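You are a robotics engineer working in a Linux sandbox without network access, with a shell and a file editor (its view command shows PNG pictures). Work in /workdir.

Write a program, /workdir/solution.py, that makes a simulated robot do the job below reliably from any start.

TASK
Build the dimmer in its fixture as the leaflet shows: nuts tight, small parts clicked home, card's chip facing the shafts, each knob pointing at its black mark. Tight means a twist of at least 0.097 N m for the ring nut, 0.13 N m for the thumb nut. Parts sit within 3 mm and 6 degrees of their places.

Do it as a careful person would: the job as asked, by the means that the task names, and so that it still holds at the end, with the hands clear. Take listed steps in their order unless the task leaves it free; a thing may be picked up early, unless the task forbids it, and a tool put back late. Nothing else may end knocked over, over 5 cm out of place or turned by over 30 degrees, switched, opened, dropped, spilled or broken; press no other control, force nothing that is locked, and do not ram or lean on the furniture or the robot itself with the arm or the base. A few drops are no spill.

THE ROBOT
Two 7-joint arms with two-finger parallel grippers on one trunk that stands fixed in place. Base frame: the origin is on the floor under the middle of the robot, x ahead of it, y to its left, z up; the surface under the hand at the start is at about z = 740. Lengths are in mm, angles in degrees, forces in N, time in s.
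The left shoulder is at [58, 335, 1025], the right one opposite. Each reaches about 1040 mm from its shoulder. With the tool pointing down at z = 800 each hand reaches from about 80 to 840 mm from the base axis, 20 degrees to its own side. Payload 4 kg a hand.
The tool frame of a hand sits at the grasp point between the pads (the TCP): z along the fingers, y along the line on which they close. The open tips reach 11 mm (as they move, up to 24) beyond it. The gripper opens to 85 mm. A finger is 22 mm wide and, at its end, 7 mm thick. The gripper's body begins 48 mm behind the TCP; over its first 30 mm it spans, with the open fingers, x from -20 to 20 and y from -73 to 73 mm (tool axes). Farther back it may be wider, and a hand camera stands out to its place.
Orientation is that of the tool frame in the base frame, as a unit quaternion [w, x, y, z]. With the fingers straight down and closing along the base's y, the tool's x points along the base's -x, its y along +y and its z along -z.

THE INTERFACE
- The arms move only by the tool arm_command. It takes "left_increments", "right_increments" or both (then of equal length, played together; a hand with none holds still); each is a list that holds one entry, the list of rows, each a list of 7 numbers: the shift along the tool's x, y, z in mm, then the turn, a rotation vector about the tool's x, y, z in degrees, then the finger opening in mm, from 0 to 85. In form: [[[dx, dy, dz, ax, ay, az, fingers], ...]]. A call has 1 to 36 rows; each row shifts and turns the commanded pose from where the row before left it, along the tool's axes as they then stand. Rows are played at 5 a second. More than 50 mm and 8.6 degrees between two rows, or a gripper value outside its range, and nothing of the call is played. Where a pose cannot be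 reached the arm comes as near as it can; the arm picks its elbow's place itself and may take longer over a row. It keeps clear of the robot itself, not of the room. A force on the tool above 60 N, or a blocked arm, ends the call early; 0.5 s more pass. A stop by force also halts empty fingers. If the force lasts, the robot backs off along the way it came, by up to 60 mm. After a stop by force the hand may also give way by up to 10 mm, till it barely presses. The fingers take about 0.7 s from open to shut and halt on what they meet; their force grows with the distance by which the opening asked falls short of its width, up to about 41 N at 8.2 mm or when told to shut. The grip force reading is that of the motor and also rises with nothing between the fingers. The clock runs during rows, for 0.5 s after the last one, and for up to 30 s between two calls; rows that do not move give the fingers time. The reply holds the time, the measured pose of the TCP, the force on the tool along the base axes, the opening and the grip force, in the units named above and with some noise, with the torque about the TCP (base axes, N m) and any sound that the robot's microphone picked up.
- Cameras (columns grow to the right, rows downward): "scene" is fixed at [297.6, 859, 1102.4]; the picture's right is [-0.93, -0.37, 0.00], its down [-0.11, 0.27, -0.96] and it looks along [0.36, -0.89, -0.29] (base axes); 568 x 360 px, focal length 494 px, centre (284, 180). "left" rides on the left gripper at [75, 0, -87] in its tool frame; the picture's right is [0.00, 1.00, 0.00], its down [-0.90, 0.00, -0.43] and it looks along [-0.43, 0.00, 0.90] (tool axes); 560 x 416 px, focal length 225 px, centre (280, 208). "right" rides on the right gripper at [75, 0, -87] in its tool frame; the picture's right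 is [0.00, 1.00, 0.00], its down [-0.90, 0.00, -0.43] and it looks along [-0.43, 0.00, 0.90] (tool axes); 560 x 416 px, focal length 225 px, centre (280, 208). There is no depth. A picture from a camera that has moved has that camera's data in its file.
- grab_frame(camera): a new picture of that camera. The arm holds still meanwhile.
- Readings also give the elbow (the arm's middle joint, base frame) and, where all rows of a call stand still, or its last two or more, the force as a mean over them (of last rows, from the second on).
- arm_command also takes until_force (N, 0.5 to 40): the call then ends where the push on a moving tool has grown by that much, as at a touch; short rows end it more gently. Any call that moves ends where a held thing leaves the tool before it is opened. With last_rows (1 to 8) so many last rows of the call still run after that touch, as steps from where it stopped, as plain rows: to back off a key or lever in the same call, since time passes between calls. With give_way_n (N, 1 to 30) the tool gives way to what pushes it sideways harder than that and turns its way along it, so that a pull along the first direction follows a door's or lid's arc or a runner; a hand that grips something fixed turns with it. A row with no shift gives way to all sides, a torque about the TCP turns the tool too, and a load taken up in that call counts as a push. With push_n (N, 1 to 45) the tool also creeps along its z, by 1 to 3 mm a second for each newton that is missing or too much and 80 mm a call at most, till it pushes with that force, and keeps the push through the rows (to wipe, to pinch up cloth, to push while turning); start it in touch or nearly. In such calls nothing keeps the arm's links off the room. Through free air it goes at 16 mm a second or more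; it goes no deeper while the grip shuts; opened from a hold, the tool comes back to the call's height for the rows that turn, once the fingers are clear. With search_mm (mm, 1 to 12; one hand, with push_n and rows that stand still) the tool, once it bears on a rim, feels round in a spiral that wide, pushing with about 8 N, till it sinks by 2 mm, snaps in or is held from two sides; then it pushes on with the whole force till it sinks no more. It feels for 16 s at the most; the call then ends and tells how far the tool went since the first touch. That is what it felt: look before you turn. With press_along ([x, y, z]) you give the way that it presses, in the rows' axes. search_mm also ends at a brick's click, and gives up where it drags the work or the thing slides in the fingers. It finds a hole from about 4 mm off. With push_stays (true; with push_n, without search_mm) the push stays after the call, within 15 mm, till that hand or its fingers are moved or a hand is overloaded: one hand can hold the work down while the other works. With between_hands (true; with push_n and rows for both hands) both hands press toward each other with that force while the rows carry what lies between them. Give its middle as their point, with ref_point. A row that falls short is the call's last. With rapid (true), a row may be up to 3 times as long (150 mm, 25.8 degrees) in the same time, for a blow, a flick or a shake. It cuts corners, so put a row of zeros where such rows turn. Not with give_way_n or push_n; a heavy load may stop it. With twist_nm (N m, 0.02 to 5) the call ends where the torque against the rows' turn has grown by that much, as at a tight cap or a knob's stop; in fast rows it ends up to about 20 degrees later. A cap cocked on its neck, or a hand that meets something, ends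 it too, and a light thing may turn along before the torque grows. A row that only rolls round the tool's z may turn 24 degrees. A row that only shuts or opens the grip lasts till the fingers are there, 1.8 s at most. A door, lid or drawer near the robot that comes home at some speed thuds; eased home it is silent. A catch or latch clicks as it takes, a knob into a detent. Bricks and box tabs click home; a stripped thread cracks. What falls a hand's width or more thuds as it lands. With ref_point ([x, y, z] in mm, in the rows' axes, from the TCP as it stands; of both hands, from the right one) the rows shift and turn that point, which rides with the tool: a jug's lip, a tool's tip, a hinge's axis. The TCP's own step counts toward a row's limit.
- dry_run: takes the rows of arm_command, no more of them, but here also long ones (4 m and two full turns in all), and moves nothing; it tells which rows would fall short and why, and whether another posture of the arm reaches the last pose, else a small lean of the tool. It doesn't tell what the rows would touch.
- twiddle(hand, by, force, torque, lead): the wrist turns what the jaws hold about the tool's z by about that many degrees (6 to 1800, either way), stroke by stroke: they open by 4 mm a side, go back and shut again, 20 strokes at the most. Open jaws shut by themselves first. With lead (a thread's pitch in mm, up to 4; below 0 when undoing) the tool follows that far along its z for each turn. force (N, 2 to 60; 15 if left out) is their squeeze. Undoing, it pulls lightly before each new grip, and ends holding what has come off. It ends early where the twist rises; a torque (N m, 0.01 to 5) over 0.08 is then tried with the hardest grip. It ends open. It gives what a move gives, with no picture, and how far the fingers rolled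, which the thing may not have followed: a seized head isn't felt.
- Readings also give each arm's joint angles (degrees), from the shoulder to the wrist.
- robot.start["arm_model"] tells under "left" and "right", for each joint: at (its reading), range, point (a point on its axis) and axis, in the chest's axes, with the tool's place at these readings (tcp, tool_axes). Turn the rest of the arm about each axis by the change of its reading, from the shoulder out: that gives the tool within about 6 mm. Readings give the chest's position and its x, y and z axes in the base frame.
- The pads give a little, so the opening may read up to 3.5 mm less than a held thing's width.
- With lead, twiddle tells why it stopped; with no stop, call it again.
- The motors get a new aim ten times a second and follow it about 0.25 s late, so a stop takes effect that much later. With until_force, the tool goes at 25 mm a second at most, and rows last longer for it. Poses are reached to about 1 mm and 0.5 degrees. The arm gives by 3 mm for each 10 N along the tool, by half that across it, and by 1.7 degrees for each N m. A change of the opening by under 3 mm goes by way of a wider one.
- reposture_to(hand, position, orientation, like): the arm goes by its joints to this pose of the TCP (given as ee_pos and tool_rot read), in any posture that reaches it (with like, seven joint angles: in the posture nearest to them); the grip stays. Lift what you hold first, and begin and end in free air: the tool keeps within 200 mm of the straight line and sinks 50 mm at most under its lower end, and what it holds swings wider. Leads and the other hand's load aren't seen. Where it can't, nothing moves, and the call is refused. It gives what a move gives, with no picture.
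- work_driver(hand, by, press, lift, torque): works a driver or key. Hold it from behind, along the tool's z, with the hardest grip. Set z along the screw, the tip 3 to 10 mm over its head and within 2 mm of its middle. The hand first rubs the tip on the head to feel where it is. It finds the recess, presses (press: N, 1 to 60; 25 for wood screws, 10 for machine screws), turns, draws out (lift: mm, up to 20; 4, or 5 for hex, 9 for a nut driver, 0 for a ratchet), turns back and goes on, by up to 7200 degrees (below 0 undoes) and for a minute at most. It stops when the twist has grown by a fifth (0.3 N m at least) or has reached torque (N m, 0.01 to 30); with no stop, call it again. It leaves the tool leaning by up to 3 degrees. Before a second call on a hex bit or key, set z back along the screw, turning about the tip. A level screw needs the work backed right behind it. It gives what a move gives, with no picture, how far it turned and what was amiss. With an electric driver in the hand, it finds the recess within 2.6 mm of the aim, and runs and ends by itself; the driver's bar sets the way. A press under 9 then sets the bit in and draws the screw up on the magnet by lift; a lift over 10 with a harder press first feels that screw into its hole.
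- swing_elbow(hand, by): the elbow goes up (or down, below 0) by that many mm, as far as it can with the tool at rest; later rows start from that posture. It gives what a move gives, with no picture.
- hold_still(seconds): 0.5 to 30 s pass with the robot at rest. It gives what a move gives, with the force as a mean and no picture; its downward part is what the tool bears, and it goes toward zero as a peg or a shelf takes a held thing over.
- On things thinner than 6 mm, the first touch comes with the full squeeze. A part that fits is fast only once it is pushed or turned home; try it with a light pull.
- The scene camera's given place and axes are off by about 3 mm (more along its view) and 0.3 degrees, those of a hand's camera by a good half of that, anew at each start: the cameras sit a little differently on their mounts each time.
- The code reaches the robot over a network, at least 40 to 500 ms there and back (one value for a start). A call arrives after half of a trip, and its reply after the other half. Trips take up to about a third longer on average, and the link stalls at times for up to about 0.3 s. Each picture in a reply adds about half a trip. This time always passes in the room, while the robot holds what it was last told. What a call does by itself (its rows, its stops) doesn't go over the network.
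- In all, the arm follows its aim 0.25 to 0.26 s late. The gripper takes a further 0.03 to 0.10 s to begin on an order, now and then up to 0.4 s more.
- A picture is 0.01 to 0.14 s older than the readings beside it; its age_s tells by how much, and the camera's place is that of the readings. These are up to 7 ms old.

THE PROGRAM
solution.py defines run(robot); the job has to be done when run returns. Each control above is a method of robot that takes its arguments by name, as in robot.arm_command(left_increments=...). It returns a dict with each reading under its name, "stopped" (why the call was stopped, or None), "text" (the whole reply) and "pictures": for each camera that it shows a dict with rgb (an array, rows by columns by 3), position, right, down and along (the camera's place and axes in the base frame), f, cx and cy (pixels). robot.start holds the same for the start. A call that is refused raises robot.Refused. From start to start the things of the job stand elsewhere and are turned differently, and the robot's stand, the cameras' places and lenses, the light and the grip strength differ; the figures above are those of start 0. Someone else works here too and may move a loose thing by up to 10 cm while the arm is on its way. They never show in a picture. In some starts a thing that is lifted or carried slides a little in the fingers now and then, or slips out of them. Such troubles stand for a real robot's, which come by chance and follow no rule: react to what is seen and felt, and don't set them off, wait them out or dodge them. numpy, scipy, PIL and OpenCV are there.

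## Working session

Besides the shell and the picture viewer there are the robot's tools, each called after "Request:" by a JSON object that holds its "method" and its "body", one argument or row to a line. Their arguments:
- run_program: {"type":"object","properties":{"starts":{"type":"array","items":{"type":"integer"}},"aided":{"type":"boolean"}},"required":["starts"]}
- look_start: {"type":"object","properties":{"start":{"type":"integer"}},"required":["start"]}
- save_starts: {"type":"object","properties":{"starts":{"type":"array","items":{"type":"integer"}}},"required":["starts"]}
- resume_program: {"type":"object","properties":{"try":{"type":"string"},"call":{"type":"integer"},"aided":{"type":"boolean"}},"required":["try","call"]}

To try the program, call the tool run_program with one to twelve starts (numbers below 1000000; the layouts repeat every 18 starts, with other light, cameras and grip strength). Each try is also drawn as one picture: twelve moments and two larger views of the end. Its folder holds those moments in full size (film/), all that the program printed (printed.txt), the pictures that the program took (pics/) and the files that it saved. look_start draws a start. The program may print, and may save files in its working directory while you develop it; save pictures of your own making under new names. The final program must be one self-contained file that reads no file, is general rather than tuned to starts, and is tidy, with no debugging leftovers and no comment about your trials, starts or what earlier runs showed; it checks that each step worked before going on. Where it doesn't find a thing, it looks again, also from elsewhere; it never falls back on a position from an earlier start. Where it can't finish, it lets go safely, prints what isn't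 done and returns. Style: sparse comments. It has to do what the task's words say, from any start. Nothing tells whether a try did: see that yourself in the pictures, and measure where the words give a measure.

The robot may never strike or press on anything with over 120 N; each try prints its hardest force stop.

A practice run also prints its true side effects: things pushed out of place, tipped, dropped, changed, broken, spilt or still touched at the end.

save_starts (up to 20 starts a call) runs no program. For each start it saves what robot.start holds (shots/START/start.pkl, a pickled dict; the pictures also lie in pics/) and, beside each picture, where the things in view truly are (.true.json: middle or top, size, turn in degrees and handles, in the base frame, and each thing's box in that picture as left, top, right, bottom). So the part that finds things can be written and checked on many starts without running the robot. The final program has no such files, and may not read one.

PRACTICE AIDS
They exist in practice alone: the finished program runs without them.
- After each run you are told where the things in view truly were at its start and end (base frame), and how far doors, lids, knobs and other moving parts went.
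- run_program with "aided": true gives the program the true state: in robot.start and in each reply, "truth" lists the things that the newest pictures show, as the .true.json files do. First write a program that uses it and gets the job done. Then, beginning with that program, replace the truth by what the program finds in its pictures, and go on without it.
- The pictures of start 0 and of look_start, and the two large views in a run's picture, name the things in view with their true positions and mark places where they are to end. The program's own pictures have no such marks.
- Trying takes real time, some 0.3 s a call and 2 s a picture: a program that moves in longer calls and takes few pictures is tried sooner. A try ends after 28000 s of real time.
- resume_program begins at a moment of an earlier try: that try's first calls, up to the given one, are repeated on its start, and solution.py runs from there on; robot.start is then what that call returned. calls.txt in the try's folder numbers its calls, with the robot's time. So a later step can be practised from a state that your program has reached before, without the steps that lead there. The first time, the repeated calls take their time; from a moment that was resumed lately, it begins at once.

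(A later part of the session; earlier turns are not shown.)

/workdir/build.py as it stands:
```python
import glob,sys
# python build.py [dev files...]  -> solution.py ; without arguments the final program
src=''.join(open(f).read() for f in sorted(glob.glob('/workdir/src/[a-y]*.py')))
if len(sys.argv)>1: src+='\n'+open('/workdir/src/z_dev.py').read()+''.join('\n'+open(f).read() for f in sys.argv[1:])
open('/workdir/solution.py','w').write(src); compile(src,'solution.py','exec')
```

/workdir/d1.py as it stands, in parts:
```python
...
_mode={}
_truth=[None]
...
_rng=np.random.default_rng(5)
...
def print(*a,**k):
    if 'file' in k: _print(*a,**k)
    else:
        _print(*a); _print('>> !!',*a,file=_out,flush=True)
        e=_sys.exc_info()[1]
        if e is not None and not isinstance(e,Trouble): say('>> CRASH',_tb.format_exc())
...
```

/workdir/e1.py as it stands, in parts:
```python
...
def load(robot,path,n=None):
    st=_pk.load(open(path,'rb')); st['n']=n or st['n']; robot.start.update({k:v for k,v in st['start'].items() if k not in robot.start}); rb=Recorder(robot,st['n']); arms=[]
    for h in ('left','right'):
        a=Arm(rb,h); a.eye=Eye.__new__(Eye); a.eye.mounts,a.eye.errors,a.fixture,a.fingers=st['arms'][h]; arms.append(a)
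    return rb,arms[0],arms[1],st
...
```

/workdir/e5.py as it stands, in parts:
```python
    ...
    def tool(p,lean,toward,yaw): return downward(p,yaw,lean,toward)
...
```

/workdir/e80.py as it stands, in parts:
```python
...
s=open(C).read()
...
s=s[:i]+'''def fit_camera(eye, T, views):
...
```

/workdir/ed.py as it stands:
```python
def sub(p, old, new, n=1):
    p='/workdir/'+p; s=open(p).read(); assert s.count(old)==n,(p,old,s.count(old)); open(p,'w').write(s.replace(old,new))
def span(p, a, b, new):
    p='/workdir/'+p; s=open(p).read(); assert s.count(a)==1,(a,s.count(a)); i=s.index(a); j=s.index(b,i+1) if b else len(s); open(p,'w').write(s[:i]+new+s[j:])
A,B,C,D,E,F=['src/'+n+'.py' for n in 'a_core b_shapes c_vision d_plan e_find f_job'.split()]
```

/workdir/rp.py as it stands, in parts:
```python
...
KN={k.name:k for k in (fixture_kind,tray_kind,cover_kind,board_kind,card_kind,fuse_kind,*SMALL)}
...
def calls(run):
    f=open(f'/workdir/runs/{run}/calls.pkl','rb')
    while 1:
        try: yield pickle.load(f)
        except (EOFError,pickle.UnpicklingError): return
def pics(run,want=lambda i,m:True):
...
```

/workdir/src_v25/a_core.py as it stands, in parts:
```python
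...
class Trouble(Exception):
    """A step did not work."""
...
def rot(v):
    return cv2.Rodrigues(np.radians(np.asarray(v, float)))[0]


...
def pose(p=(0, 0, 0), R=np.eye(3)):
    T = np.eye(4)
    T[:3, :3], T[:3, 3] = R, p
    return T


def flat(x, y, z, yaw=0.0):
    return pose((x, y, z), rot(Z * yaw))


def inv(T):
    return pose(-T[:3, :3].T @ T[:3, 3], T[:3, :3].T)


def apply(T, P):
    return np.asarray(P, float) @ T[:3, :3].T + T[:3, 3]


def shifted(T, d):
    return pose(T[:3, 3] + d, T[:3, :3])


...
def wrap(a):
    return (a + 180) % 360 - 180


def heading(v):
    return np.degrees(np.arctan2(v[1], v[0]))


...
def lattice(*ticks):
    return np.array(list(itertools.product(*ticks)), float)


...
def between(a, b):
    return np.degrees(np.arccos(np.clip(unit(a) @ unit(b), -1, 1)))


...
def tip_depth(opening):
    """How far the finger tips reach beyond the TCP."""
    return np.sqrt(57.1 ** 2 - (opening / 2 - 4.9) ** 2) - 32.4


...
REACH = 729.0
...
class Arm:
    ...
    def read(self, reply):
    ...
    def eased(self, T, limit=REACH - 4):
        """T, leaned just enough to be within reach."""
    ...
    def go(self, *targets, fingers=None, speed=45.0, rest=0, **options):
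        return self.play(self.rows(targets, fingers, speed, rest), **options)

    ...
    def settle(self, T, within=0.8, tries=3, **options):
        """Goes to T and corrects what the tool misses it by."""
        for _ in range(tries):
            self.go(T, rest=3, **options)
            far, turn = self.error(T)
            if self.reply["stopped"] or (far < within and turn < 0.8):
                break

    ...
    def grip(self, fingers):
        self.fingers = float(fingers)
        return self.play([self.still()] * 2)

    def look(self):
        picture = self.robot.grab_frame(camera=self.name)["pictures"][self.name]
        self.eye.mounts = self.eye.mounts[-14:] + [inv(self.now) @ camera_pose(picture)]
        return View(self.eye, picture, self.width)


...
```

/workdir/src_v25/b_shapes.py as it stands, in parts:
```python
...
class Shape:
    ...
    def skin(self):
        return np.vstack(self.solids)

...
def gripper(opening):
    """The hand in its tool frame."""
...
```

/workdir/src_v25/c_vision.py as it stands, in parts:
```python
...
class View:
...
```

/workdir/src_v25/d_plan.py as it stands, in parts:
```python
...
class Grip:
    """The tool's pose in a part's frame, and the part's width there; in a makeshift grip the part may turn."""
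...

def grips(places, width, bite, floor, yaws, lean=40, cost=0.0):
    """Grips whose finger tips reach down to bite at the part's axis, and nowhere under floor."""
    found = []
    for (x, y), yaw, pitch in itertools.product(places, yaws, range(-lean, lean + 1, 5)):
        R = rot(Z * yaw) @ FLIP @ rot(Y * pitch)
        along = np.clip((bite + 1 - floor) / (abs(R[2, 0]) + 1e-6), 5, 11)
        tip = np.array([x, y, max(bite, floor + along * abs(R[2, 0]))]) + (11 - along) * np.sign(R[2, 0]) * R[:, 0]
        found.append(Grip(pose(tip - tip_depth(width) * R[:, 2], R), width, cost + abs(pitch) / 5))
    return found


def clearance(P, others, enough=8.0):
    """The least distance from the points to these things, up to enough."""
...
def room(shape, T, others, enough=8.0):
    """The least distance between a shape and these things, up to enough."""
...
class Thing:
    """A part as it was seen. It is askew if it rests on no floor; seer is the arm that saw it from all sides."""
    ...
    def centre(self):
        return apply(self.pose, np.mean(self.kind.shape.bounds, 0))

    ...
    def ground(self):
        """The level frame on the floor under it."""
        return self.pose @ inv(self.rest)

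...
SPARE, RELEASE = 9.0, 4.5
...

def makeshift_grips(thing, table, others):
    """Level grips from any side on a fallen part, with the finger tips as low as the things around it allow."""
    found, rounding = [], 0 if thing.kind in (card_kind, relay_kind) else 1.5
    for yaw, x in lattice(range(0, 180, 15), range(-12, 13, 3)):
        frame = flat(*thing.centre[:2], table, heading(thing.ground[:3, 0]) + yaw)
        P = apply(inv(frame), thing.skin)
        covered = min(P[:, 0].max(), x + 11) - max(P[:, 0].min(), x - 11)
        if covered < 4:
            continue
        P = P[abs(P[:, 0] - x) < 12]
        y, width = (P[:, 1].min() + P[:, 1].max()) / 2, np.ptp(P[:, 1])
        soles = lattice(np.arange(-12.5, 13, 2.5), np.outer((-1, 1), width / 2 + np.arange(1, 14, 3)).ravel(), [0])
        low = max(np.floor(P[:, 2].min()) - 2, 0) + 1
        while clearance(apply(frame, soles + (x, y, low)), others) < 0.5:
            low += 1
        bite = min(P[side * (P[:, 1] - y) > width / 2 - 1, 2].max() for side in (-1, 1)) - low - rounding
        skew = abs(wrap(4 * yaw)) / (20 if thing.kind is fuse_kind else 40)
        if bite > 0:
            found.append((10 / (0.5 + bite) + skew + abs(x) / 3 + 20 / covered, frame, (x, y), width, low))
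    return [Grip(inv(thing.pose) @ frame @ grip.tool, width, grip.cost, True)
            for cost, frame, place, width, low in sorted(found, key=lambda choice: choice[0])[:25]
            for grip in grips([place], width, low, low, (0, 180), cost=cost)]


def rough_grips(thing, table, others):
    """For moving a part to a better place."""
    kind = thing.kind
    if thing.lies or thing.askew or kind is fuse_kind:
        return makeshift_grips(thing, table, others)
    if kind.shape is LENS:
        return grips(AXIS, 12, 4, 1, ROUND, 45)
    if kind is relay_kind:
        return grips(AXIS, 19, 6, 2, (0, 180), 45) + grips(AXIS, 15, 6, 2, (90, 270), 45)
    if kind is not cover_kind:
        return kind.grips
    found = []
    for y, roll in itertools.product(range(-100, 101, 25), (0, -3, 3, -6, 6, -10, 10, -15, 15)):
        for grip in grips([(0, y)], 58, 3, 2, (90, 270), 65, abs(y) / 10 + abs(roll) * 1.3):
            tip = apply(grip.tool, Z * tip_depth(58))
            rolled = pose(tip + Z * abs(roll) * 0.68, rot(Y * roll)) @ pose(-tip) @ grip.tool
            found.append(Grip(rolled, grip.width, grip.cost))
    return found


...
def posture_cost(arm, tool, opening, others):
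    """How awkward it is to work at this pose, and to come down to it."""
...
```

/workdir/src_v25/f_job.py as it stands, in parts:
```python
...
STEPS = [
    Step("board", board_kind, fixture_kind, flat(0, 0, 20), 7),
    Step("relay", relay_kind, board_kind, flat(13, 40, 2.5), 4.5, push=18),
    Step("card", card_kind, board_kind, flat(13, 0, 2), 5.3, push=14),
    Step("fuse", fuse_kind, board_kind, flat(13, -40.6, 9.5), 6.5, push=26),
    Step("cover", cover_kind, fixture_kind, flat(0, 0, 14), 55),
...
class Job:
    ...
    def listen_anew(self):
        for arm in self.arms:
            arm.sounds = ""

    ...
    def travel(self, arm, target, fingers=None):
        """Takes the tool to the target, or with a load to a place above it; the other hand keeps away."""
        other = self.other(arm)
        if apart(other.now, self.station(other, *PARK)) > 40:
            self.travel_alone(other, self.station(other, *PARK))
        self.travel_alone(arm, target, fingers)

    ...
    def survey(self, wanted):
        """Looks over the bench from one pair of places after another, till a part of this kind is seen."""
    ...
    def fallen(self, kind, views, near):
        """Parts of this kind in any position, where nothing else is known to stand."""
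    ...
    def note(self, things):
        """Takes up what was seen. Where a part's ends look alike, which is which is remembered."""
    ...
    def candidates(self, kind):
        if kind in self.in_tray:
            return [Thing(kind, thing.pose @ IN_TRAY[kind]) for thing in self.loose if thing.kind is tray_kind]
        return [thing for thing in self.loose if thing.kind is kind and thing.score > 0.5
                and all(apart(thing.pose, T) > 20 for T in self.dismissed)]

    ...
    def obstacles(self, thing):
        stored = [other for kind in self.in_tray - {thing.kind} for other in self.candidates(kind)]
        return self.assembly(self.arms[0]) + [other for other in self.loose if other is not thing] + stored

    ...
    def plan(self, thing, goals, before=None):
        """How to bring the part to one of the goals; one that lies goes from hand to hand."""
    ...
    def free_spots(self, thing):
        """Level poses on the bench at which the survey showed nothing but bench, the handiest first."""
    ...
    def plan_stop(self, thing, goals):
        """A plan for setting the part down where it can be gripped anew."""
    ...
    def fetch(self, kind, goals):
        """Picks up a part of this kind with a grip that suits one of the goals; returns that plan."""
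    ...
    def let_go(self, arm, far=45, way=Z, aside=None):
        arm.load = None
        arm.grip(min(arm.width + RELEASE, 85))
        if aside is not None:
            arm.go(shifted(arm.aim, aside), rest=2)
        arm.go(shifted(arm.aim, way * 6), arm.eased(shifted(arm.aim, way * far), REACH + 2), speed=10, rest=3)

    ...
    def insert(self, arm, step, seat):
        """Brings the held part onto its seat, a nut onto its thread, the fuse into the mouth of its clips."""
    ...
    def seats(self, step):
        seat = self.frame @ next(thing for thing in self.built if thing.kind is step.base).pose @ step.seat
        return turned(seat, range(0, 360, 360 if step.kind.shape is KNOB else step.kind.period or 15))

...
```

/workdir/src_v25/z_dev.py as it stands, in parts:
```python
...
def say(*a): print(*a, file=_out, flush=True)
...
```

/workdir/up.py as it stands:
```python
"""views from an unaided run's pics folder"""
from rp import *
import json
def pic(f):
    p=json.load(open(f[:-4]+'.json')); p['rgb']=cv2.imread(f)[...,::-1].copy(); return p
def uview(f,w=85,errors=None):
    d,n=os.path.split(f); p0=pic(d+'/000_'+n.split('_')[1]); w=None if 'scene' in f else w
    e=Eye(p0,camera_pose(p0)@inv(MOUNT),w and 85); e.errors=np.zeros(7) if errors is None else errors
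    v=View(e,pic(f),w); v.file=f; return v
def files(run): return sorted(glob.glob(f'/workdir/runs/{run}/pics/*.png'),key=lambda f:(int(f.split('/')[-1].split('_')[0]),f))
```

Request:
{"method": "resume_program", "body": {
  "try": "033_start1008",
  "call": 93,
  "aided": true
}}

```text
start 1008: the program ran to its end; ended at 210 s after 1 calls; force stops 0; side effects: none; picture: runs/036_start1008/film.png
truly, at the start (base frame, mm): dimmer board middle [781.0, 231.0, 764.0], turned 49.0 degrees; dimmer cover middle [766.0, -4.0, 755.0], turned 91.0 degrees; blue relay middle [829.0, -111.0, 749.0], turned 87.0 degrees; red driver card middle [664.0, -235.0, 753.0], turned -90.0 degrees; ceramic fuse middle [664.0, -325.0, 755.0], turned -90.0 degrees; ring nut middle [669.0, 379.0, 744.0], turned -116.0 degrees; red knob middle [565.0, 186.0, 749.0], turned -22.0 degrees; red lamp lens middle [605.0, -415.0, 749.0], turned -179.0 degrees; ring nut middle [525.0, 273.0, 744.0], turned -61.0 degrees; yellow knob middle [848.0, 357.0, 749.0], turned 140.0 degrees; yellow lamp lens middle [535.0, 22.0, 749.0], turned -60.0 degrees; ring nut middle [510.0, 131.0, 744.0], turned -62.0 degrees; green knob middle [666.0, 192.0, 749.0], turned 24.0 degrees; green lamp lens middle [631.0, 128.0, 755.0], turned 157.0 degrees; ring nut middle [509.0, 62.0, 744.0], turned -36.0 degrees; blue knob middle [610.0, 200.0, 749.0], turned 20.0 degrees
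truly, at the end (base frame, mm): dimmer board middle [641.0, -9.0, 784.0], turned -90.0 degrees; dimmer cover middle [766.0, -4.0, 755.0], turned 91.0 degrees; blue relay middle [654.0, 31.0, 771.0], turned 90.0 degrees; red driver card middle [653.0, -9.0, 771.0], turned -90.0 degrees; ceramic fuse middle [656.0, -53.0, 773.0], turned -105.0 degrees; ring nut middle [669.0, 379.0, 744.0], turned -116.0 degrees; red knob middle [565.0, 186.0, 749.0], turned -22.0 degrees; ring nut middle [525.0, 273.0, 744.0], turned -61.0 degrees; yellow knob middle [848.0, 357.0, 749.0], turned 140.0 degrees; ring nut middle [510.0, 131.0, 744.0], turned -62.0 degrees; green knob middle [666.0, 192.0, 749.0], turned 24.0 degrees; green lamp lens middle [631.0, 128.0, 755.0], turned 157.0 degrees; blue knob middle [610.0, 200.0, 749.0], turned 20.0 degrees; blue lamp lens middle [487.0, -304.0, 749.0], turned 173.0 degrees; thumb nut middle [589.0, 311.0, 746.0], turned 163.0 degrees; thumb nut middle [503.0, 230.0, 746.0], turned -114.0 degrees
[652.5, -52.1, 839.3] [0.001, 1.0, -0.002, -0.001] [0.3, 0.3, -0.1] [0.0, 0.0, -0.01] 36.8 None None
[{'name': 'dimmer board', 'centre': [641.0, -9.0, 784.0], 'size': [170.0, 48.0, 49.0], 'yaw': -90.0, 'tilt': 0, 'foot_top_z': [760.0, 809.0]}, {'name': 'ceramic fuse', 'centre': [656.0, -53.0, 773.0], 'size': [32.0, 6.0, 6.0], 'yaw': -105.0, 'tilt': 12, 'foot_top_z': [769.0, 777.0]}]
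```

Request:
{"method": "resume_program", "body": {
  "try": "033_start1008",
  "call": 97,
  "aided": true
}}

```text
start 1008: the program ran to its end; ended at 218 s after 1 calls; force stops 0; side effects: dm fuse is still touched; picture: runs/037_start1008/film.png
truly, at the start (base frame, mm): dimmer board middle [781.0, 231.0, 764.0], turned 49.0 degrees; dimmer cover middle [766.0, -4.0, 755.0], turned 91.0 degrees; blue relay middle [829.0, -111.0, 749.0], turned 87.0 degrees; red driver card middle [664.0, -235.0, 753.0], turned -90.0 degrees; ceramic fuse middle [664.0, -325.0, 755.0], turned -90.0 degrees; ring nut middle [669.0, 379.0, 744.0], turned -116.0 degrees; red knob middle [565.0, 186.0, 749.0], turned -22.0 degrees; red lamp lens middle [605.0, -415.0, 749.0], turned -179.0 degrees; ring nut middle [525.0, 273.0, 744.0], turned -61.0 degrees; yellow knob middle [848.0, 357.0, 749.0], turned 140.0 degrees; yellow lamp lens middle [535.0, 22.0, 749.0], turned -60.0 degrees; ring nut middle [510.0, 131.0, 744.0], turned -62.0 degrees; green knob middle [666.0, 192.0, 749.0], turned 24.0 degrees; green lamp lens middle [631.0, 128.0, 755.0], turned 157.0 degrees; ring nut middle [509.0, 62.0, 744.0], turned -36.0 degrees; blue knob middle [610.0, 200.0, 749.0], turned 20.0 degrees
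truly, at the end (base frame, mm): dimmer board middle [641.0, -9.0, 784.0], turned -90.0 degrees; dimmer cover middle [766.0, -4.0, 755.0], turned 91.0 degrees; blue relay middle [654.0, 31.0, 771.0], turned 90.0 degrees; red driver card middle [653.0, -9.0, 771.0], turned -90.0 degrees; ceramic fuse middle [656.0, -53.0, 772.0], turned -106.0 degrees; ring nut middle [669.0, 379.0, 744.0], turned -116.0 degrees; red knob middle [565.0, 186.0, 749.0], turned -22.0 degrees; ring nut middle [525.0, 273.0, 744.0], turned -61.0 degrees; yellow knob middle [848.0, 357.0, 749.0], turned 140.0 degrees; ring nut middle [510.0, 131.0, 744.0], turned -62.0 degrees; green lamp lens middle [631.0, 128.0, 755.0], turned 157.0 degrees; blue knob middle [610.0, 200.0, 749.0], turned 20.0 degrees; blue lamp lens middle [487.0, -304.0, 749.0], turned 173.0 degrees; thumb nut middle [589.0, 311.0, 746.0], turned 163.0 degrees; thumb nut middle [503.0, 230.0, 746.0], turned -114.0 degrees; dimmer chassis middle [640.0, -10.0, 770.0], turned -90.0 degrees
[653.4, -49.3, 799.2] [0.0, 1.0, -0.002, 0.0] [-1.0, -0.3, 1.1] [0.01, 0.01, -0.01] 0.0 stopped in row 8 (right hand): the force on the tool changed by as much as was asked; the commanded pose now lies on the row's line, as far along as the tool got None
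[{'name': 'dimmer board', 'centre': [641.0, -9.0, 784.0], 'size': [170.0, 48.0, 49.0], 'yaw': -90.0, 'tilt': 0, 'foot_top_z': [760.0, 809.0]}, {'name': 'ceramic fuse', 'centre': [656.0, -53.0, 772.0], 'size': [32.0, 6.0, 6.0], 'yaw': -106.0, 'tilt': 5, 'foot_top_z': [769.0, 776.0]}]
```

```bash
cd /workdir && python build.py; ls runs | tail -3; ls runs/03[5-7]*/pics; for f in runs/0[23]*/out.txt; do grep -B5 ">> insert fuse" $f | grep -E "inhand|until_force=4|insert fuse" | sed -e 's/.*TRUE d=/d=/' -e 's/ yaw.*//' -e 's/.* F\[/F[/' -e 's/\] w.*/]/' -e 's/>> insert fuse//' | tr '\n' ' ' | sed -e 's/  */ /g'; echo $f; done | grep d= | cut -c1-150 | tail -70
```

```text
035_start1008
036_start1008
037_start1008
runs/035_start1008/pics:
115_right.json
115_right.png

runs/036_start1008/pics:
119_right.json
119_right.png

runs/037_start1008/pics:
125_right.json
125_right.png
d=[ 0.6 -0.2 0.8] F[-0.6, 0.5, -0.2] False [-0.77 -0.57 1.48] 14s runs/020_start0/out.txt
d=[ 0.6 -1.2 0.6] F[-0.5, 0.2, 0.0] False [-0.36 -0.13 3.78] 15s runs/020_start1/out.txt
d=[-0.7 0.3 0.7] F[-0.4, -0.2, -1.1] False [-0.93 -0.51 2.52] 19s runs/020_start10/out.txt
d=[-0.3 -0. 1.8] F[0.0, 1.4, 0.1] False [ 0.09 -1.74 2.04] 13s runs/020_start13/out.txt
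d=[ 2.5 -0.4 1.1] F[-0.3, 0.9, 0.1] False [-0.41 0.26 2.85] 19s runs/020_start16/out.txt
d=[-0.7 0.5 0.4] F[0.5, -0.7, -0.5] False [0.47 0.37 2.87] 16s runs/020_start2/out.txt
d=[-1.3 -0.6 0.3] F[-0.8, -0.6, 0.6] False [-0.97 -0.98 4.04] 13s runs/020_start3/out.txt
d=[-0.5 -0.2 0.3] F[-2.1, -1.1, 0.8] False [-1.36 0.08 3.39] 14s runs/020_start4/out.txt
d=[ 1. -0.3 0.5] F[-1.6, -0.2, -0.5] False [-0.62 -0.35 2.41] 17s runs/020_start6/out.txt
d=[-0. 0.2 0.8] F[-2.2, -0.8, 0.2] False [-0.33 0.2 2.89] 12s runs/020_start7/out.txt
d=[ 0.5 -1.6 -0.1] F[-2.9, -2.9, 1.3] False [-1.28 -0.82 3.48] 27s runs/020_start8/out.txt
d=[-0.1 -0.6 2.9] F[-3.8, -0.4, 1.1] False [-0.7 0.33 1.11] 13s d=[-0.8 -0.1 2.2] F[-1.1, -0.1, 0.3] False [-0.84 -0.41 2.32] 13s runs/020_start9/out.
d=[-0.4 0. 0.7] F[0.4, -0.9, 0.4] False [-0.86 0.02 2.95] 12s runs/021_start11/out.txt
d=[-1.2 -0.2 0.6] F[-2.1, -0.5, 1.2] False [-1.21 0.13 2.85] 17s runs/021_start12/out.txt
d=[ 3. -0.2 -0.1] F[0.0, -0.1, 0.5] False [ 0.03 -0.05 2.53] 12s runs/021_start13/out.txt
d=[0.9 0.7 0. ] F[-1.3, -2.1, 1.5] False [-1.97 -0.19 3.5 ] 14s runs/021_start14/out.txt
d=[1.7 0.2 0.3] F[0.0, -0.1, -1.0] False [-0.62 0.28 3.28] 14s runs/021_start16/out.txt
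d=[-0.8 -0.3 0.9] F[-3.1, -1.1, 0.7] False [-0.59 0.08 3.44] 14s runs/021_start4/out.txt
d=[ 1.9 0.5 -0.4] F[0.5, 0.1, -0.6] False [-0.3 -0.69 2.64] 12s runs/021_start5/out.txt
d=[ 0.8 -0.2 1. ] F[-2.7, 0.4, 1.5] False [-0.76 -0.16 3.94] 15s runs/022_start1/out.txt
d=[0.4 0.2 0.4] F[-1.2, -0.5, -0.1] False [-1.82 -0.34 2.6 ] 18s runs/022_start10/out.txt
d=[-0.1 -1.2 -0.3] F[0.6, -0.2, 0.5] False [-0.7 -0.21 3.44] 14s runs/022_start15/out.txt
d=[1.8 0.4 0.2] F[-0.1, 0.6, 0.7] False [-0.86 -0.04 2.18] 15s runs/022_start17/out.txt
d=[-0.5 0.5 -0.3] F[-2.0, -1.1, -0.4] False [-1.3 0.06 2.7 ] 16s runs/022_start2/out.txt
d=[ 0.5 -0.4 0.7] F[-0.8, 0.0, 0.0] False [-0.77 -0.25 1.62] 12s runs/025_start0/out.txt
d=[-0.5 -0.6 1.3] F[-0.8, -0.1, -0.1] False [-0.38 -0.59 3.31] 14s runs/025_start1/out.txt
d=[-1.2 0.1 1.1] F[0.5, 0.0, 0.5] False [-0.63 -0.64 1.93] 13s runs/025_start2/out.txt
d=[-0.6 0.4 1. ] F[-0.3, 1.1, -1.2] False [-0.49 0.5 2.03] 12s runs/025_start7/out.txt
d=[-0.3 -0.4 1. ] F[0.1, -0.6, 0.7] False [-0.68 -0.23 -3.48] 18s runs/025_start8/out.txt
d=[-0.9 -0.7 0.8] F[-1.1, -0.2, 0.0] False [0.08 0.12 3.47] 17s runs/032_start113/out.txt
d=[ 0.5 -1. 0.2] F[-1.7, -0.3, -0.6] False [-1.01 -0.72 3.19] 16s runs/032_start118/out.txt
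d=[-0.7 -0.1 -0.1] F[-2.9, -0.5, 1.6] False [-0.7 1.01 3.09] 14s runs/032_start203/out.txt
d=[-0.7 -0.9 -1. ] F[0.2, -0.2, -0.2] False [-0.2 0.44 3.73] 15s runs/032_start209/out.txt
d=[ 1.2 0.1 -0.2] F[-0.2, -0.8, -1.1] False [-0.38 -0.09 3.37] 17s runs/032_start212/out.txt
d=[ 1. -0.4 -0.5] F[-0.7, 0.2, -0.2] False [-0.25 -0.04 3.23] 15s runs/032_start213/out.txt
d=[-0.2 -0.1 0.5] F[-2.6, 0.0, 1.0] False [-1.49 -0.19 2.73] 15s runs/032_start217/out.txt
d=[-2. -0.3 0. ] F[-0.2, 0.3, 0.3] False [-0.4 -0.45 3.24] 14s runs/032_start248/out.txt
d=[-0.3 0.7 -0.3] F[-2.0, 0.0, 0.7] False [-1.41 0.14 2.66] 14s runs/032_start251/out.txt
d=[-1. -0.9 -0. ] F[-0.6, -1.1, 0.2] False [ 0.46 -0.1 2.69] 16s runs/032_start254/out.txt
d=[1.4 0.1 0.2] F[-2.4, -0.1, -0.1] False [-0.53 -0.17 3.69] 22s runs/032_start268/out.txt
d=[-1.4 0.2 0.4] F[0.1, -0.3, -0.1] False [-0.96 -0.16 3.71] 12s runs/032_start289/out.txt
d=[-0.6 -0.6 -0.7] F[-0.6, 0.0, -0.2] False [-1.07 -0.07 1.76] 15s runs/034_start1004/out.txt
d=[ 1.8 -0. -0.1] F[-3.2, -1.4, 0.8] False [-1.29 -0.34 3.5 ] 12s runs/034_start1008/out.txt
```

```bash
cd /workdir && cat > off.py <<'E'
from up import *
class Fake:
    def __init__(s,start): s.start=start
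def offline(devrun,upto):
    """a Job as it stood in the dev run at the last picture with `upto` things built"""
    start=next(calls(devrun))[2]; j=Job(Fake(start)); V=list(pics(devrun))
    for a in j.arms:
        v=[v for v in V if v.meta['arm']==a.name and v.F is not None][-1]; a.fixture=v.F; a.eye.errors=v.eye.errors; a.eye.mounts=v.eye.mounts
    j.middle=np.mean([a.fixture[:3,3] for a in j.arms],0)
    v=[v for v in V if v.F is not None and len(v.meta['built'])==upto][-1]
    j.built=[Thing(KN[k],T) for k,T in v.meta['built']]; j.loose=v.loose; j.views=[v for v in V if 'survey' in v.caller][:4]; j.wary=True
    return j
def views(j,run,ns,h='right'): return [View(j.arms[h=='right'].eye,pic(f'/workdir/runs/{run}/pics/{n}_{h}.png'),85) for n in ns]
def pl(p): return f'cost={p.cost:.1f}'+(f' {p.arm.name} w={p.grip.width:.1f} lean={between(p.grip.tool[:3,2],-Z):.0f}'+' MAKESHIFT'*p.grip.makeshift if p.arm else ' NONE')+(' then '+pl(p.then) if p.then else '')
E
cat > t92.py <<'E'
from off import *
for dev,run,n,ns,kind,at in (('034_start1004','033_start1004',3,('114','116','118'),card_kind,(687,-188)),('034_start1008','033_start1008',4,('152','154','156'),fuse_kind,(657,-51))):
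    j=offline(dev,n); j.in_tray={fuse_kind}-{kind}
    F=j.fallen(kind,views(j,run,ns),lambda p:np.linalg.norm(p[:2]-at)<100); j.note(F); t=F[0]
    print(kind.name,[(six(t.pose),t.centre,t.score,t.fall,t.askew) for t in F], j.middle, t.skin[:,2].min(),t.skin[:,2].max())
    here=j.obstacles(t); G=makeshift_grips(t,j.middle[2],here); print(len(G))
    for g in G:
        if between((t.pose@g.tool)[:3,2],-Z)<1 and wrap(heading((t.pose@g.tool)[:3,0]))>0:
            T=t.pose@g.tool; print('  ',round(g.cost,1),round(g.width,1),apply(T,Z*tip_depth(g.width)),round(heading(T[:3,1])),'room',round(room(gripper(round(g.width+SPARE)),shifted(T,Z*4),here),1),[round(posture_cost(a,shifted(T,Z*4),g.width+SPARE,here),1) for a in j.arms])
    goals=j.seats([s for s in STEPS if s.kind is kind][0])
    print(pl(j.plan(t,goals)),pl(j.plan_stop(t,goals)))
E
time python t92.py
```

```text
card [(array([ 679.11, -192.58,  747.83,  -21.13,  101.86,   29.02]), array([ 687.24, -187.67,  746.76]), np.float64(0.9584814977014741), 1, True)] [640.27  40.55 740.5 ] 741.2390641491652 750.3533933852136
578
   8.9 28.1 [ 690.08 -186.71  745.5 ] -73 room 3.9 [inf, np.float64(0.6)]
   11.7 30.3 [ 687.24 -187.65  745.5 ] -88 room 6.0 [inf, 0.0]
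   12.7 28.8 [ 689.84 -189.18  745.5 ] 62 room 2.1 [inf, np.float64(5.3)]
   12.7 30.3 [ 684.24 -187.75  745.5 ] -88 room 3.4 [inf, np.float64(1.3)]
   12.7 30.3 [ 690.24 -187.54  745.5 ] -88 room 6.0 [inf, 0.0]
   13.2 27.3 [ 692.83 -185.45  745.5 ] -73 room 5.9 [inf, 0.0]
   13.2 30.5 [ 687.23 -187.72  745.5 ] 77 room 5.7 [inf, np.float64(2.4)]
   13.8 28.8 [ 692.49 -190.58  745.5 ] 62 room 5.1 [inf, np.float64(1.2)]
   13.9 30.3 [ 693.23 -187.44  745.5 ] -88 room 6.0 [inf, 0.0]
   14.2 30.5 [ 690.15 -188.39  745.5 ] 77 room 6.1 [inf, np.float64(2.5)]
   15.1 30.3 [ 696.23 -187.33  745.5 ] -88 room 6.0 [inf, 0.0]
   15.3 30.5 [ 693.08 -189.06  745.5 ] 77 room 6.1 [inf, np.float64(2.5)]
   16.5 30.5 [ 696.   -189.74  745.5 ] 77 room 6.1 [inf, np.float64(2.5)]
   17.0 28.7 [ 699.2  -186.45  745.5 ] -88 room 6.2 [inf, 0.0]
   19.0 27.2 [ 694.77 -192.68  745.5 ] 62 room 5.9 [inf, np.float64(1.2)]
   21.8 28.4 [ 698.68 -191.47  745.5 ] 77 room 5.9 [inf, np.float64(2.5)]
   25.8 26.5 [ 695.58 -184.19  745.5 ] -73 room 5.8 [inf, 0.0]
cost=48.3 right w=24.0 lean=90 then cost=6.3 left w=3.6 lean=0 cost=9.9 right w=28.1 lean=102 MAKESHIFT
fuse [(array([656.47, -49.84, 766.64,   2.73,  11.09, 153.1 ]), array([656.47, -49.84, 766.64]), np.float64(0.7046539617740933), 0, True)] [639.77 -10.05 740.19] 762.1535193740839 771.133765101156
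850
   4.2 4.4 [659.15 -44.47 760.19] -27 room -2.7 [np.float64(59.7), np.float64(59.4)]
   5.3 4.4 [660.49 -41.79 760.19] -27 room -2.7 [np.float64(59.7), np.float64(59.4)]
   6.5 32.3 [656.47 -49.84 760.19] 48 room -4.3 [inf, np.float64(73.1)]
   6.6 4.4 [661.83 -39.11 760.19] -27 room -2.7 [np.float64(59.7), np.float64(59.4)]
   6.6 10.9 [657.88 -47.08 760.19] -42 room -3.4 [np.float64(66.0), np.float64(65.6)]
   6.6 10.9 [657.83 -47.06 760.19] -12 room -2.1 [np.float64(55.8), np.float64(55.2)]
   7.4 32.3 [653.79 -48.5  760.19] 63 room -5.4 [inf, np.float64(84.3)]
   7.5 32.3 [654.23 -47.85 760.19] 48 room -4.3 [inf, np.float64(73.1)]
   7.5 32.3 [658.72 -51.83 760.19] 48 room -4.1 [inf, np.float64(71.9)]
   7.7 10.1 [659.53 -44.53 760.19] -42 room -3.5 [np.float64(66.4), np.float64(66.1)]
   7.7 10.2 [658.88 -44.21 760.19] -12 room -3.4 [np.float64(66.0), np.float64(65.4)]
   8.4 32.3 [651.1  -47.16 760.19] 63 room -4.5 [inf, np.float64(76.0)]
   8.6 32.3 [651.98 -45.86 760.19] 48 room -4.3 [inf, np.float64(73.1)]
   8.8 9.3 [661.21 -42.02 760.19] -42 room -3.4 [np.float64(65.7), np.float64(65.4)]
   8.8 9.3 [659.88 -41.35 760.19] -12 room -3.3 [np.float64(64.8), np.float64(64.3)]
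   8.9 30.2 [656.47 -49.84 760.19] 33 room -3.5 [np.float64(70.5), np.float64(66.1)]
   9.6 32.3 [648.42 -45.82 760.19] 63 room -4.5 [inf, np.float64(76.0)]
   9.8 16.8 [658.1  -46.87 760.19] -57 room -2.2 [np.float64(56.4), np.float64(56.0)]
   9.8 16.8 [657.87 -46.75 760.19] 3 room -1.3 [np.float64(51.1), np.float64(49.8)]
   10.0 30.2 [654.82 -47.34 760.19] 33 room -3.5 [np.float64(70.4), np.float64(66.1)]
   10.0 30.2 [658.12 -52.34 760.19] 33 room -3.0 [np.float64(66.7), np.float64(62.3)]
   10.0 8.5 [662.9  -39.5  760.19] -42 room -2.9 [np.float64(61.7), np.float64(61.4)]
   10.0 8.5 [660.88 -38.49 760.19] -12 room -3.3 [np.float64(65.0), np.float64(64.5)]
   10.3 32.3 [649.74 -43.87 760.19] 48 room -4.3 [inf, np.float64(73.1)]
   10.9 15.2 [660.17 -44.55 760.19] -57 room -2.4 [np.float64(57.9), np.float64(57.5)]
cost=55.6 right w=32.0 lean=5 cost=59.7 right w=16.8 lean=8 MAKESHIFT
real	2m27.018s
user	2m25.872s
sys	0m0.092s
```

```bash
cd /workdir && cat > e90.py <<'E'
from ed import *
sub(D,'''        low = max(np.floor(P[:, 2].min()) - 2, 0) + 1
        while clearance(apply(frame, soles + (x, y, low)), others) < 0.5:
            low += 1
''','''        low, lowest = np.ceil(P[:, 2].max()), max(P[:, 2].min() - 1, 1)
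        while low > lowest and clearance(apply(frame, soles + (x, y, low - 1)), others) >= 0.5:
            low -= 1
''')
E
python e90.py; cat > t93.py <<'E'
from off import *
import cProfile
def case(dev,run,n,V,kind,at):
    j=offline(dev,n); j.in_tray={fuse_kind}-{kind}; V=sum((views(j,run,ns,h) for h,ns in V),[])
    if len(V)>3: j.views=V[3:]
    F=j.fallen(kind,V,lambda p:np.linalg.norm(p[:2]-at)<100); j.note(F); t=F[0]
    print(kind.name,[(six(t.pose),t.centre,t.score,t.fall,t.askew) for t in F], t.skin[:,2].min(),t.skin[:,2].max())
    here=j.obstacles(t); t0=time.time(); G=makeshift_grips(t,j.middle[2],here); print(len(G),time.time()-t0)
    for g in [g for g in G if between((t.pose@g.tool)[:3,2],-Z)<1 and wrap(heading((t.pose@g.tool)[:3,0]))>0][:5]:
            T=t.pose@g.tool; print('  ',round(g.cost,1),round(g.width,1),apply(T,Z*tip_depth(g.width)),round(heading(T[:3,1])),'room',round(room(gripper(round(g.width+SPARE)),shifted(T,Z*4),here),1),[float(round(posture_cost(a,shifted(T,Z*4),g.width+SPARE,here),1)) for a in j.arms])
    goals=j.seats([s for s in STEPS if s.kind is kind][0]); t0=time.time()
    print(pl(j.plan(t,goals)),'|',pl(j.plan_stop(t,goals)),time.time()-t0,flush=True)
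if sys.argv[1]=='a':
  case('034_start1004','033_start1004',3,[('right',('099','101','103','107','110')),('left',('106','109'))],card_kind,(687,-188))
else:
  case('034_start1004','033_start1004',3,[('right',('160','162','164'))],card_kind,(687,-188))
  case('034_start1008','033_start1008',4,[('right',('152','154','156'))],fuse_kind,(657,-51))
E
(timeout 500 python t93.py a > o0.txt 2>&1 &  timeout 500 python t93.py b > o1.txt 2>&1; wait); cat o0.txt o1.txt
```

```text
card [(array([ 679.  , -192.84,  746.81,  -22.57,  100.96,   27.04]), array([ 687.16, -187.98,  745.8 ]), np.float64(0.9537072842117036), 1, True)] 740.7887963520343 748.8606193655143
68 0.08132052421569824
   21.3 28.1 [ 690.02 -187.08  745.5 ] -74 room 3.9 [inf, 0.6]
   22.5 27.3 [ 692.79 -185.85  745.5 ] -74 room 5.9 [inf, 0.0]
cost=58.2 right w=24.0 lean=90 then cost=6.3 left w=3.6 lean=0 | cost=22.0 right w=28.1 lean=102 MAKESHIFT 2.4098355770111084
card [(array([ 679.07, -192.79,  747.62,  -21.16,  101.2 ,   28.2 ]), array([ 687.24, -187.95,  746.63]), np.float64(0.9388792618264757), 1, True)] 741.3375908939832 749.9890056180666
544 0.10425853729248047
   9.3 28.1 [ 690.1  -187.02  745.5 ] -74 room 4.0 [inf, 0.5]
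   10.5 28.7 [ 699.22 -186.86  741.5 ] -89 room 2.9 [inf, 2.3]
   13.1 30.2 [ 687.24 -187.93  745.5 ] -89 room 6.0 [inf, 0.0]
   13.4 27.3 [ 692.86 -185.79  745.5 ] -74 room 5.9 [inf, 0.0]
   14.1 28.7 [ 689.83 -189.48  745.5 ] 61 room 2.1 [inf, 5.4]
cost=50.4 right w=24.0 lean=90 then cost=6.3 left w=3.6 lean=0 | cost=10.1 right w=28.1 lean=102 MAKESHIFT 0.511918306350708
fuse [(array([656.47, -49.84, 766.64,   2.73,  11.09, 153.1 ]), array([656.47, -49.84, 766.64]), np.float64(0.7046539617740933), 0, True)] 762.1535193740839 771.133765101156
0 0.0833280086517334
cost=55.6 right w=32.0 lean=5 | cost=60.0 NONE 8.878514528274536
```

```bash
cd /workdir
cat > t94.py <<'E'
from off import *
run='033_start1004'
j=offline('034_start1004',3); j.in_tray={fuse_kind}; j.lost[card_kind]=np.eye(4)
Q={'right':views(j,run,('099','101','103','107','110')),'left':views(j,run,('106','109'),'left')}
Arm.look=lambda a:Q[a.name].pop(0); j.both_to=j.travel=lambda *a:None
j.survey(card_kind)
for t in j.loose:
    if t.at[1]<0: print(t.kind.name,six(t.pose),t.centre,round(t.score,2),t.fall,t.askew)
t=j.candidates(card_kind)[0]; goals=j.seats(STEPS[2]); print(len(makeshift_grips(t,j.middle[2],j.obstacles(t))),len(list(j.free_spots(t))))
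print(pl(j.plan(t,goals)),'|',pl(j.plan_stop(t,goals)))
for dz in (-.5,-1,-1.5,-2):
    u=dataclasses.replace(t,pose=shifted(t.pose,Z*dz)); print(dz,len(makeshift_grips(u,j.middle[2],j.obstacles(t))))
E
timeout 500 python t94.py; cat runs/033_start1004/calls.txt | sed -n 70,100p | tr '\n' ';'
```

```text
tray [ 640.38 -229.57  740.5     0.      0.      0.19] [ 640.38 -229.57  748.  ] 0.73 0 False
green lens [ 625.77 -302.46  744.5    -0.     -0.      0.  ] [ 625.77 -302.46  753.4 ] 0.91 0 False
yellow lens [775.19 -95.79 740.5    0.    -0.    -0.  ] [775.19 -95.79 749.4 ] 0.81 0 False
blue lens [ 629.18 -249.77  744.5     0.      0.     -0.  ] [ 629.18 -249.77  753.4 ] 0.58 0 False
card [ 679.   -192.84  746.81  -22.57  100.96   27.04] [ 687.16 -187.98  745.8 ] 0.95 1 True
card [474.52  -2.82 743.3  -94.95 -48.19 -94.95] [480.12   4.85 742.3 ] 0.36 2 False
102 60
cost=57.7 right w=24.0 lean=90 then cost=6.3 left w=3.6 lean=0 | cost=12.5 right w=28.7 lean=98 MAKESHIFT
-0.5 34
-1 34
-1.5 34
-2 34
70 208.1 s arm_command;71 209.7 s arm_command;72 212.0 s arm_command;73 216.7 s arm_command;74 217.0 s grab_frame;75 221.1 s arm_command;76 221.4 s grab_frame;77 227.4 s arm_command;78 227.8 s grab_frame;79 234.8 s arm_command;80 235.3 s grab_frame;81 235.8 s grab_frame;82 243.0 s arm_command;83 243.4 s grab_frame;84 243.9 s grab_frame;85 277.2 s arm_command;86 280.5 s arm_command;87 280.9 s grab_frame;88 285.0 s arm_command;89 285.4 s grab_frame;90 291.3 s arm_command;91 291.7 s grab_frame;92 298.6 s arm_command;93 299.0 s grab_frame;94 299.6 s grab_frame;95 306.7 s arm_command;96 307.1 s grab_frame;97 307.8 s grab_frame;98 340.9 s arm_command;99 341.4 s grab_frame;100 342.0 s grab_frame;
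```

```bash
cd /workdir && cat > e91.py <<'E'
from ed import *
sub(D,'def grips(places, width, bite, floor, yaws, lean=40, cost=0.0):','def grips(places, width, bite, floor, yaws, lean=40, cost=0.0, inset=5):')
sub(D,'(abs(R[2, 0]) + 1e-6), 5, 11)','(abs(R[2, 0]) + 1e-6), inset, 11)')
s=open(D).read(); a=s.index('def makeshift_grips'); b=s.index('def rough_grips')
s=s[:a]+'''def makeshift_grips(thing, table, others):
    """Grips from any side on a fallen part, with the finger tips or their corners as low as the things around allow."""
    found, least = [], {card_kind: -1.5, relay_kind: 0}.get(thing.kind, 1.5)
    for yaw, x, corner in lattice(range(0, 180, 15), range(-12, 13, 3), (0, 1)):
        frame = flat(*thing.centre[:2], table, heading(thing.ground[:3, 0]) + yaw)
        P = apply(inv(frame), thing.skin)
        covered = min(P[:, 0].max(), x + 11) - max(P[:, 0].min(), x - 11)
        if covered < 4:
            continue
        P = P[abs(P[:, 0] - x) < 12]
        y, width = (P[:, 1].min() + P[:, 1].max()) / 2, np.ptp(P[:, 1])
        soles = lattice(np.arange(-12.5, 13, 2.5), np.outer((-1, 1), width / 2 + np.arange(1, 14, 3)).ravel(), [0])
        soles[:, 2] = 0.85 * corner * abs(soles[:, 0])
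        low, lowest = np.ceil(P[:, 2].max()), max(P[:, 2].min() - 1, 1)
        while low > lowest and clearance(apply(frame, soles + (x, y, low - 1)), others) >= 0.5:
            low -= 1
        depths = P[:, 2] - low - 0.85 * corner * abs(P[:, 0] - x)
        bite = min(depths[side * (P[:, 1] - y) > width / 2 - 1].max() for side in (-1, 1)) - least
        skew = abs(wrap(4 * yaw)) / (20 if thing.kind is fuse_kind else 40)
        if bite > 0:
            found.append((10 / (0.5 + bite) + skew + abs(x) / 3 + 20 / covered, corner, frame, (x, y), width, low))
    return [Grip(inv(thing.pose) @ frame @ grip.tool, width, grip.cost, True)
            for cost, corner, frame, place, width, low in sorted(found, key=lambda way: way[0] + 8 * way[1])[:30]
            for grip in grips([place], width, low - corner, low, (0, 180), 40, cost, 0 if corner else 5)
            if not corner or between(grip.tool[:3, 2], -Z) > 32]


'''+s[b:]
open(D,'w').write(s)
E
python e91.py; sed -i "s/between((t.pose@g.tool)\[:3,2\],-Z)<1 and/round(between((t.pose@g.tool)[:3,2],-Z))==(40 if kind is fuse_kind else 0) and/" t93.py; timeout 300 python t93.py b | cut -c1-170; timeout 300 python t94.py | tail -6
cat > m34.py <<'E'
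MODES={k:dict(skip=['relay','cover','nut','lens','knob']) for k in range(18)}
_do=Job.do
def _tr(a):
    a.look(); f,b,c=[([t for t in _truth[0] if n in t['name']] or [None])[0] for n in ('fuse','board','card')]
    return f,b,c
def _cycle(j,step):
    if step.kind is not fuse_kind or _mode.get('n',0)>=25: return _do(j,step)
    while _mode.setdefault('n',0)<25:
        how='ABCDE'[_mode['n']%5]; _mode['n']+=1
        plan=j.fetch(fuse_kind,j.seats(step)); a=plan.arm; j.wary=False
        seat=a.fixture@inv(j.frame)@plan.goal; e=_rng.uniform(-1,1,3)*(1,.7,0)
        seat=shifted(seat,e-Y*{'B':.8,'E':.8}.get(how,0)); j.listen_anew(); j.insert(a,step,seat); z=(a.now@a.load.pose)[2,3]-seat[2,3]
        f0,b0,c0=_tr(a); hold=a.load.pose; a.load=None; w=a.width+RELEASE
        if how=='A': a.grip(w); F=a.force; a.go(shifted(a.aim,-Y*2.25),rest=2)
        if how=='B': a.go(shifted(a.aim,-Y*1.3),fingers=w,rest=3); F=a.force
        if how=='C': a.go(shifted(a.aim,Z*(6.5-z)),rest=2); a.grip(w); F=a.force
        if how=='E': a.go(shifted(a.aim,Z*(5.5-z)),rest=2); a.grip(w); F=a.force
        if how=='D':
            p=(a.aim@hold)[:3,3]-Y*12; a.go(shifted(pose(p,rot(X*6))@pose(-p)@a.aim,Z*(3.3-z)),rest=2); a.grip(w); F=a.force
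        a.go(shifted(a.aim,Z*6),a.eased(shifted(a.aim,Z*45),REACH+2),speed=10,rest=3)
        f,b,c=_tr(a); T=inv(a.fixture)
        say('>> REL',how,f'z={z:.1f}','Fy',F[1],'before',np.subtract(f0['centre'],b0['centre']),f0['yaw'],'after',np.subtract(f['centre'],b['centre']),f['yaw'],f['foot_top_z'],'card',c and c['centre'][2],a.sounds)
        if abs(wrap(2*(f['yaw']+90)))>10 or abs(f['centre'][0]-b['centre'][0]-12.5)>3:
            j.lost[fuse_kind]=inv(a.fixture)@seat; raise Trouble('dev: askew')
        seat=shifted(a.fixture@inv(j.frame)@plan.goal,Y*(f['centre'][1]-b['centre'][1]+40.6)+Z*5)
        tool=seat@plan.grip.tool; a.settle(shifted(tool,Z*9),.6,3,fingers=37); a.go(tool,speed=2,until_force=8,rest=2); a.grip(0)
        if a.width<30: j.lost[fuse_kind]=inv(a.fixture)@seat; raise Trouble('dev: missed')
        a.go(shifted(a.aim,Z*10),speed=2); a.load=Thing(fuse_kind,inv(plan.grip.tool)); a.held=a.width
        j.in_tray.add(fuse_kind)
        if not j.candidates(fuse_kind): j.loose+=[_mode['tray']]
        T=j.candidates(fuse_kind)[0].pose; tool=T@plan.grip.tool; j.travel(a,tool); a.settle(shifted(tool,Z*10),.6,2,speed=8); a.go(shifted(tool,Z*1),speed=1.5,until_force=3); j.let_go(a); j.lost.pop(fuse_kind,0)
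    step.seat=shifted(step.seat,-Y*1.6); return _do(j,step)
def _cy(j,step):
    _mode.update({'tray':t for t in j.loose if t.kind is tray_kind}); return _cycle(j,step)
Job.do=_cy
E
python build.py d1.py m34.py
```

```text
card [(array([ 679.07, -192.79,  747.62,  -21.16,  101.2 ,   28.2 ]), array([ 687.24, -187.95,  746.63]), np.float64(0.9388792618264757), 1, True)] 741.3375908939832 749.
806 0.24233293533325195
   6.6 28.1 [ 690.1  -187.02  745.5 ] -74 room 4.0 [inf, 0.5]
   7.8 30.2 [ 687.24 -187.93  745.5 ] -89 room 6.0 [inf, 0.0]
   8.5 27.3 [ 692.86 -185.79  745.5 ] -74 room 5.9 [inf, 0.0]
   8.8 28.7 [ 689.83 -189.48  745.5 ] 61 room 2.1 [inf, 5.4]
   8.8 30.2 [ 684.24 -188.01  745.5 ] -89 room 3.5 [inf, 1.1]
cost=50.4 right w=24.0 lean=90 then cost=6.3 left w=3.6 lean=0 | cost=7.4 right w=28.1 lean=102 MAKESHIFT 0.6268091201782227
fuse [(array([656.47, -49.84, 766.64,   2.73,  11.09, 153.1 ]), array([656.47, -49.84, 766.64]), np.float64(0.7046539617740933), 0, True)] 762.1535193740839 771.133765101
24 0.20188236236572266
   15.0 4.4 [651.36 -60.06 773.26] -27 room 0.6 [10.0, inf]
   15.0 4.4 [658.9  -44.99 773.26] -27 room -6.1 [inf, inf]
   16.3 4.4 [652.7  -57.38 773.26] -27 room 1.4 [7.0, inf]
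   16.3 4.4 [660.24 -42.3  773.26] -27 room -6.2 [inf, inf]
   29.4 4.4 [650.02 -62.75 775.26] -27 room 2.5 [3.6, inf]
cost=55.6 right w=32.0 lean=5 | cost=18.4 left w=4.4 lean=27 MAKESHIFT 3.515882968902588
696 60
cost=57.7 right w=24.0 lean=90 then cost=6.3 left w=3.6 lean=0 | cost=9.0 right w=28.1 lean=102 MAKESHIFT
-0.5 594
-1 110
-1.5 110
-2 34
```

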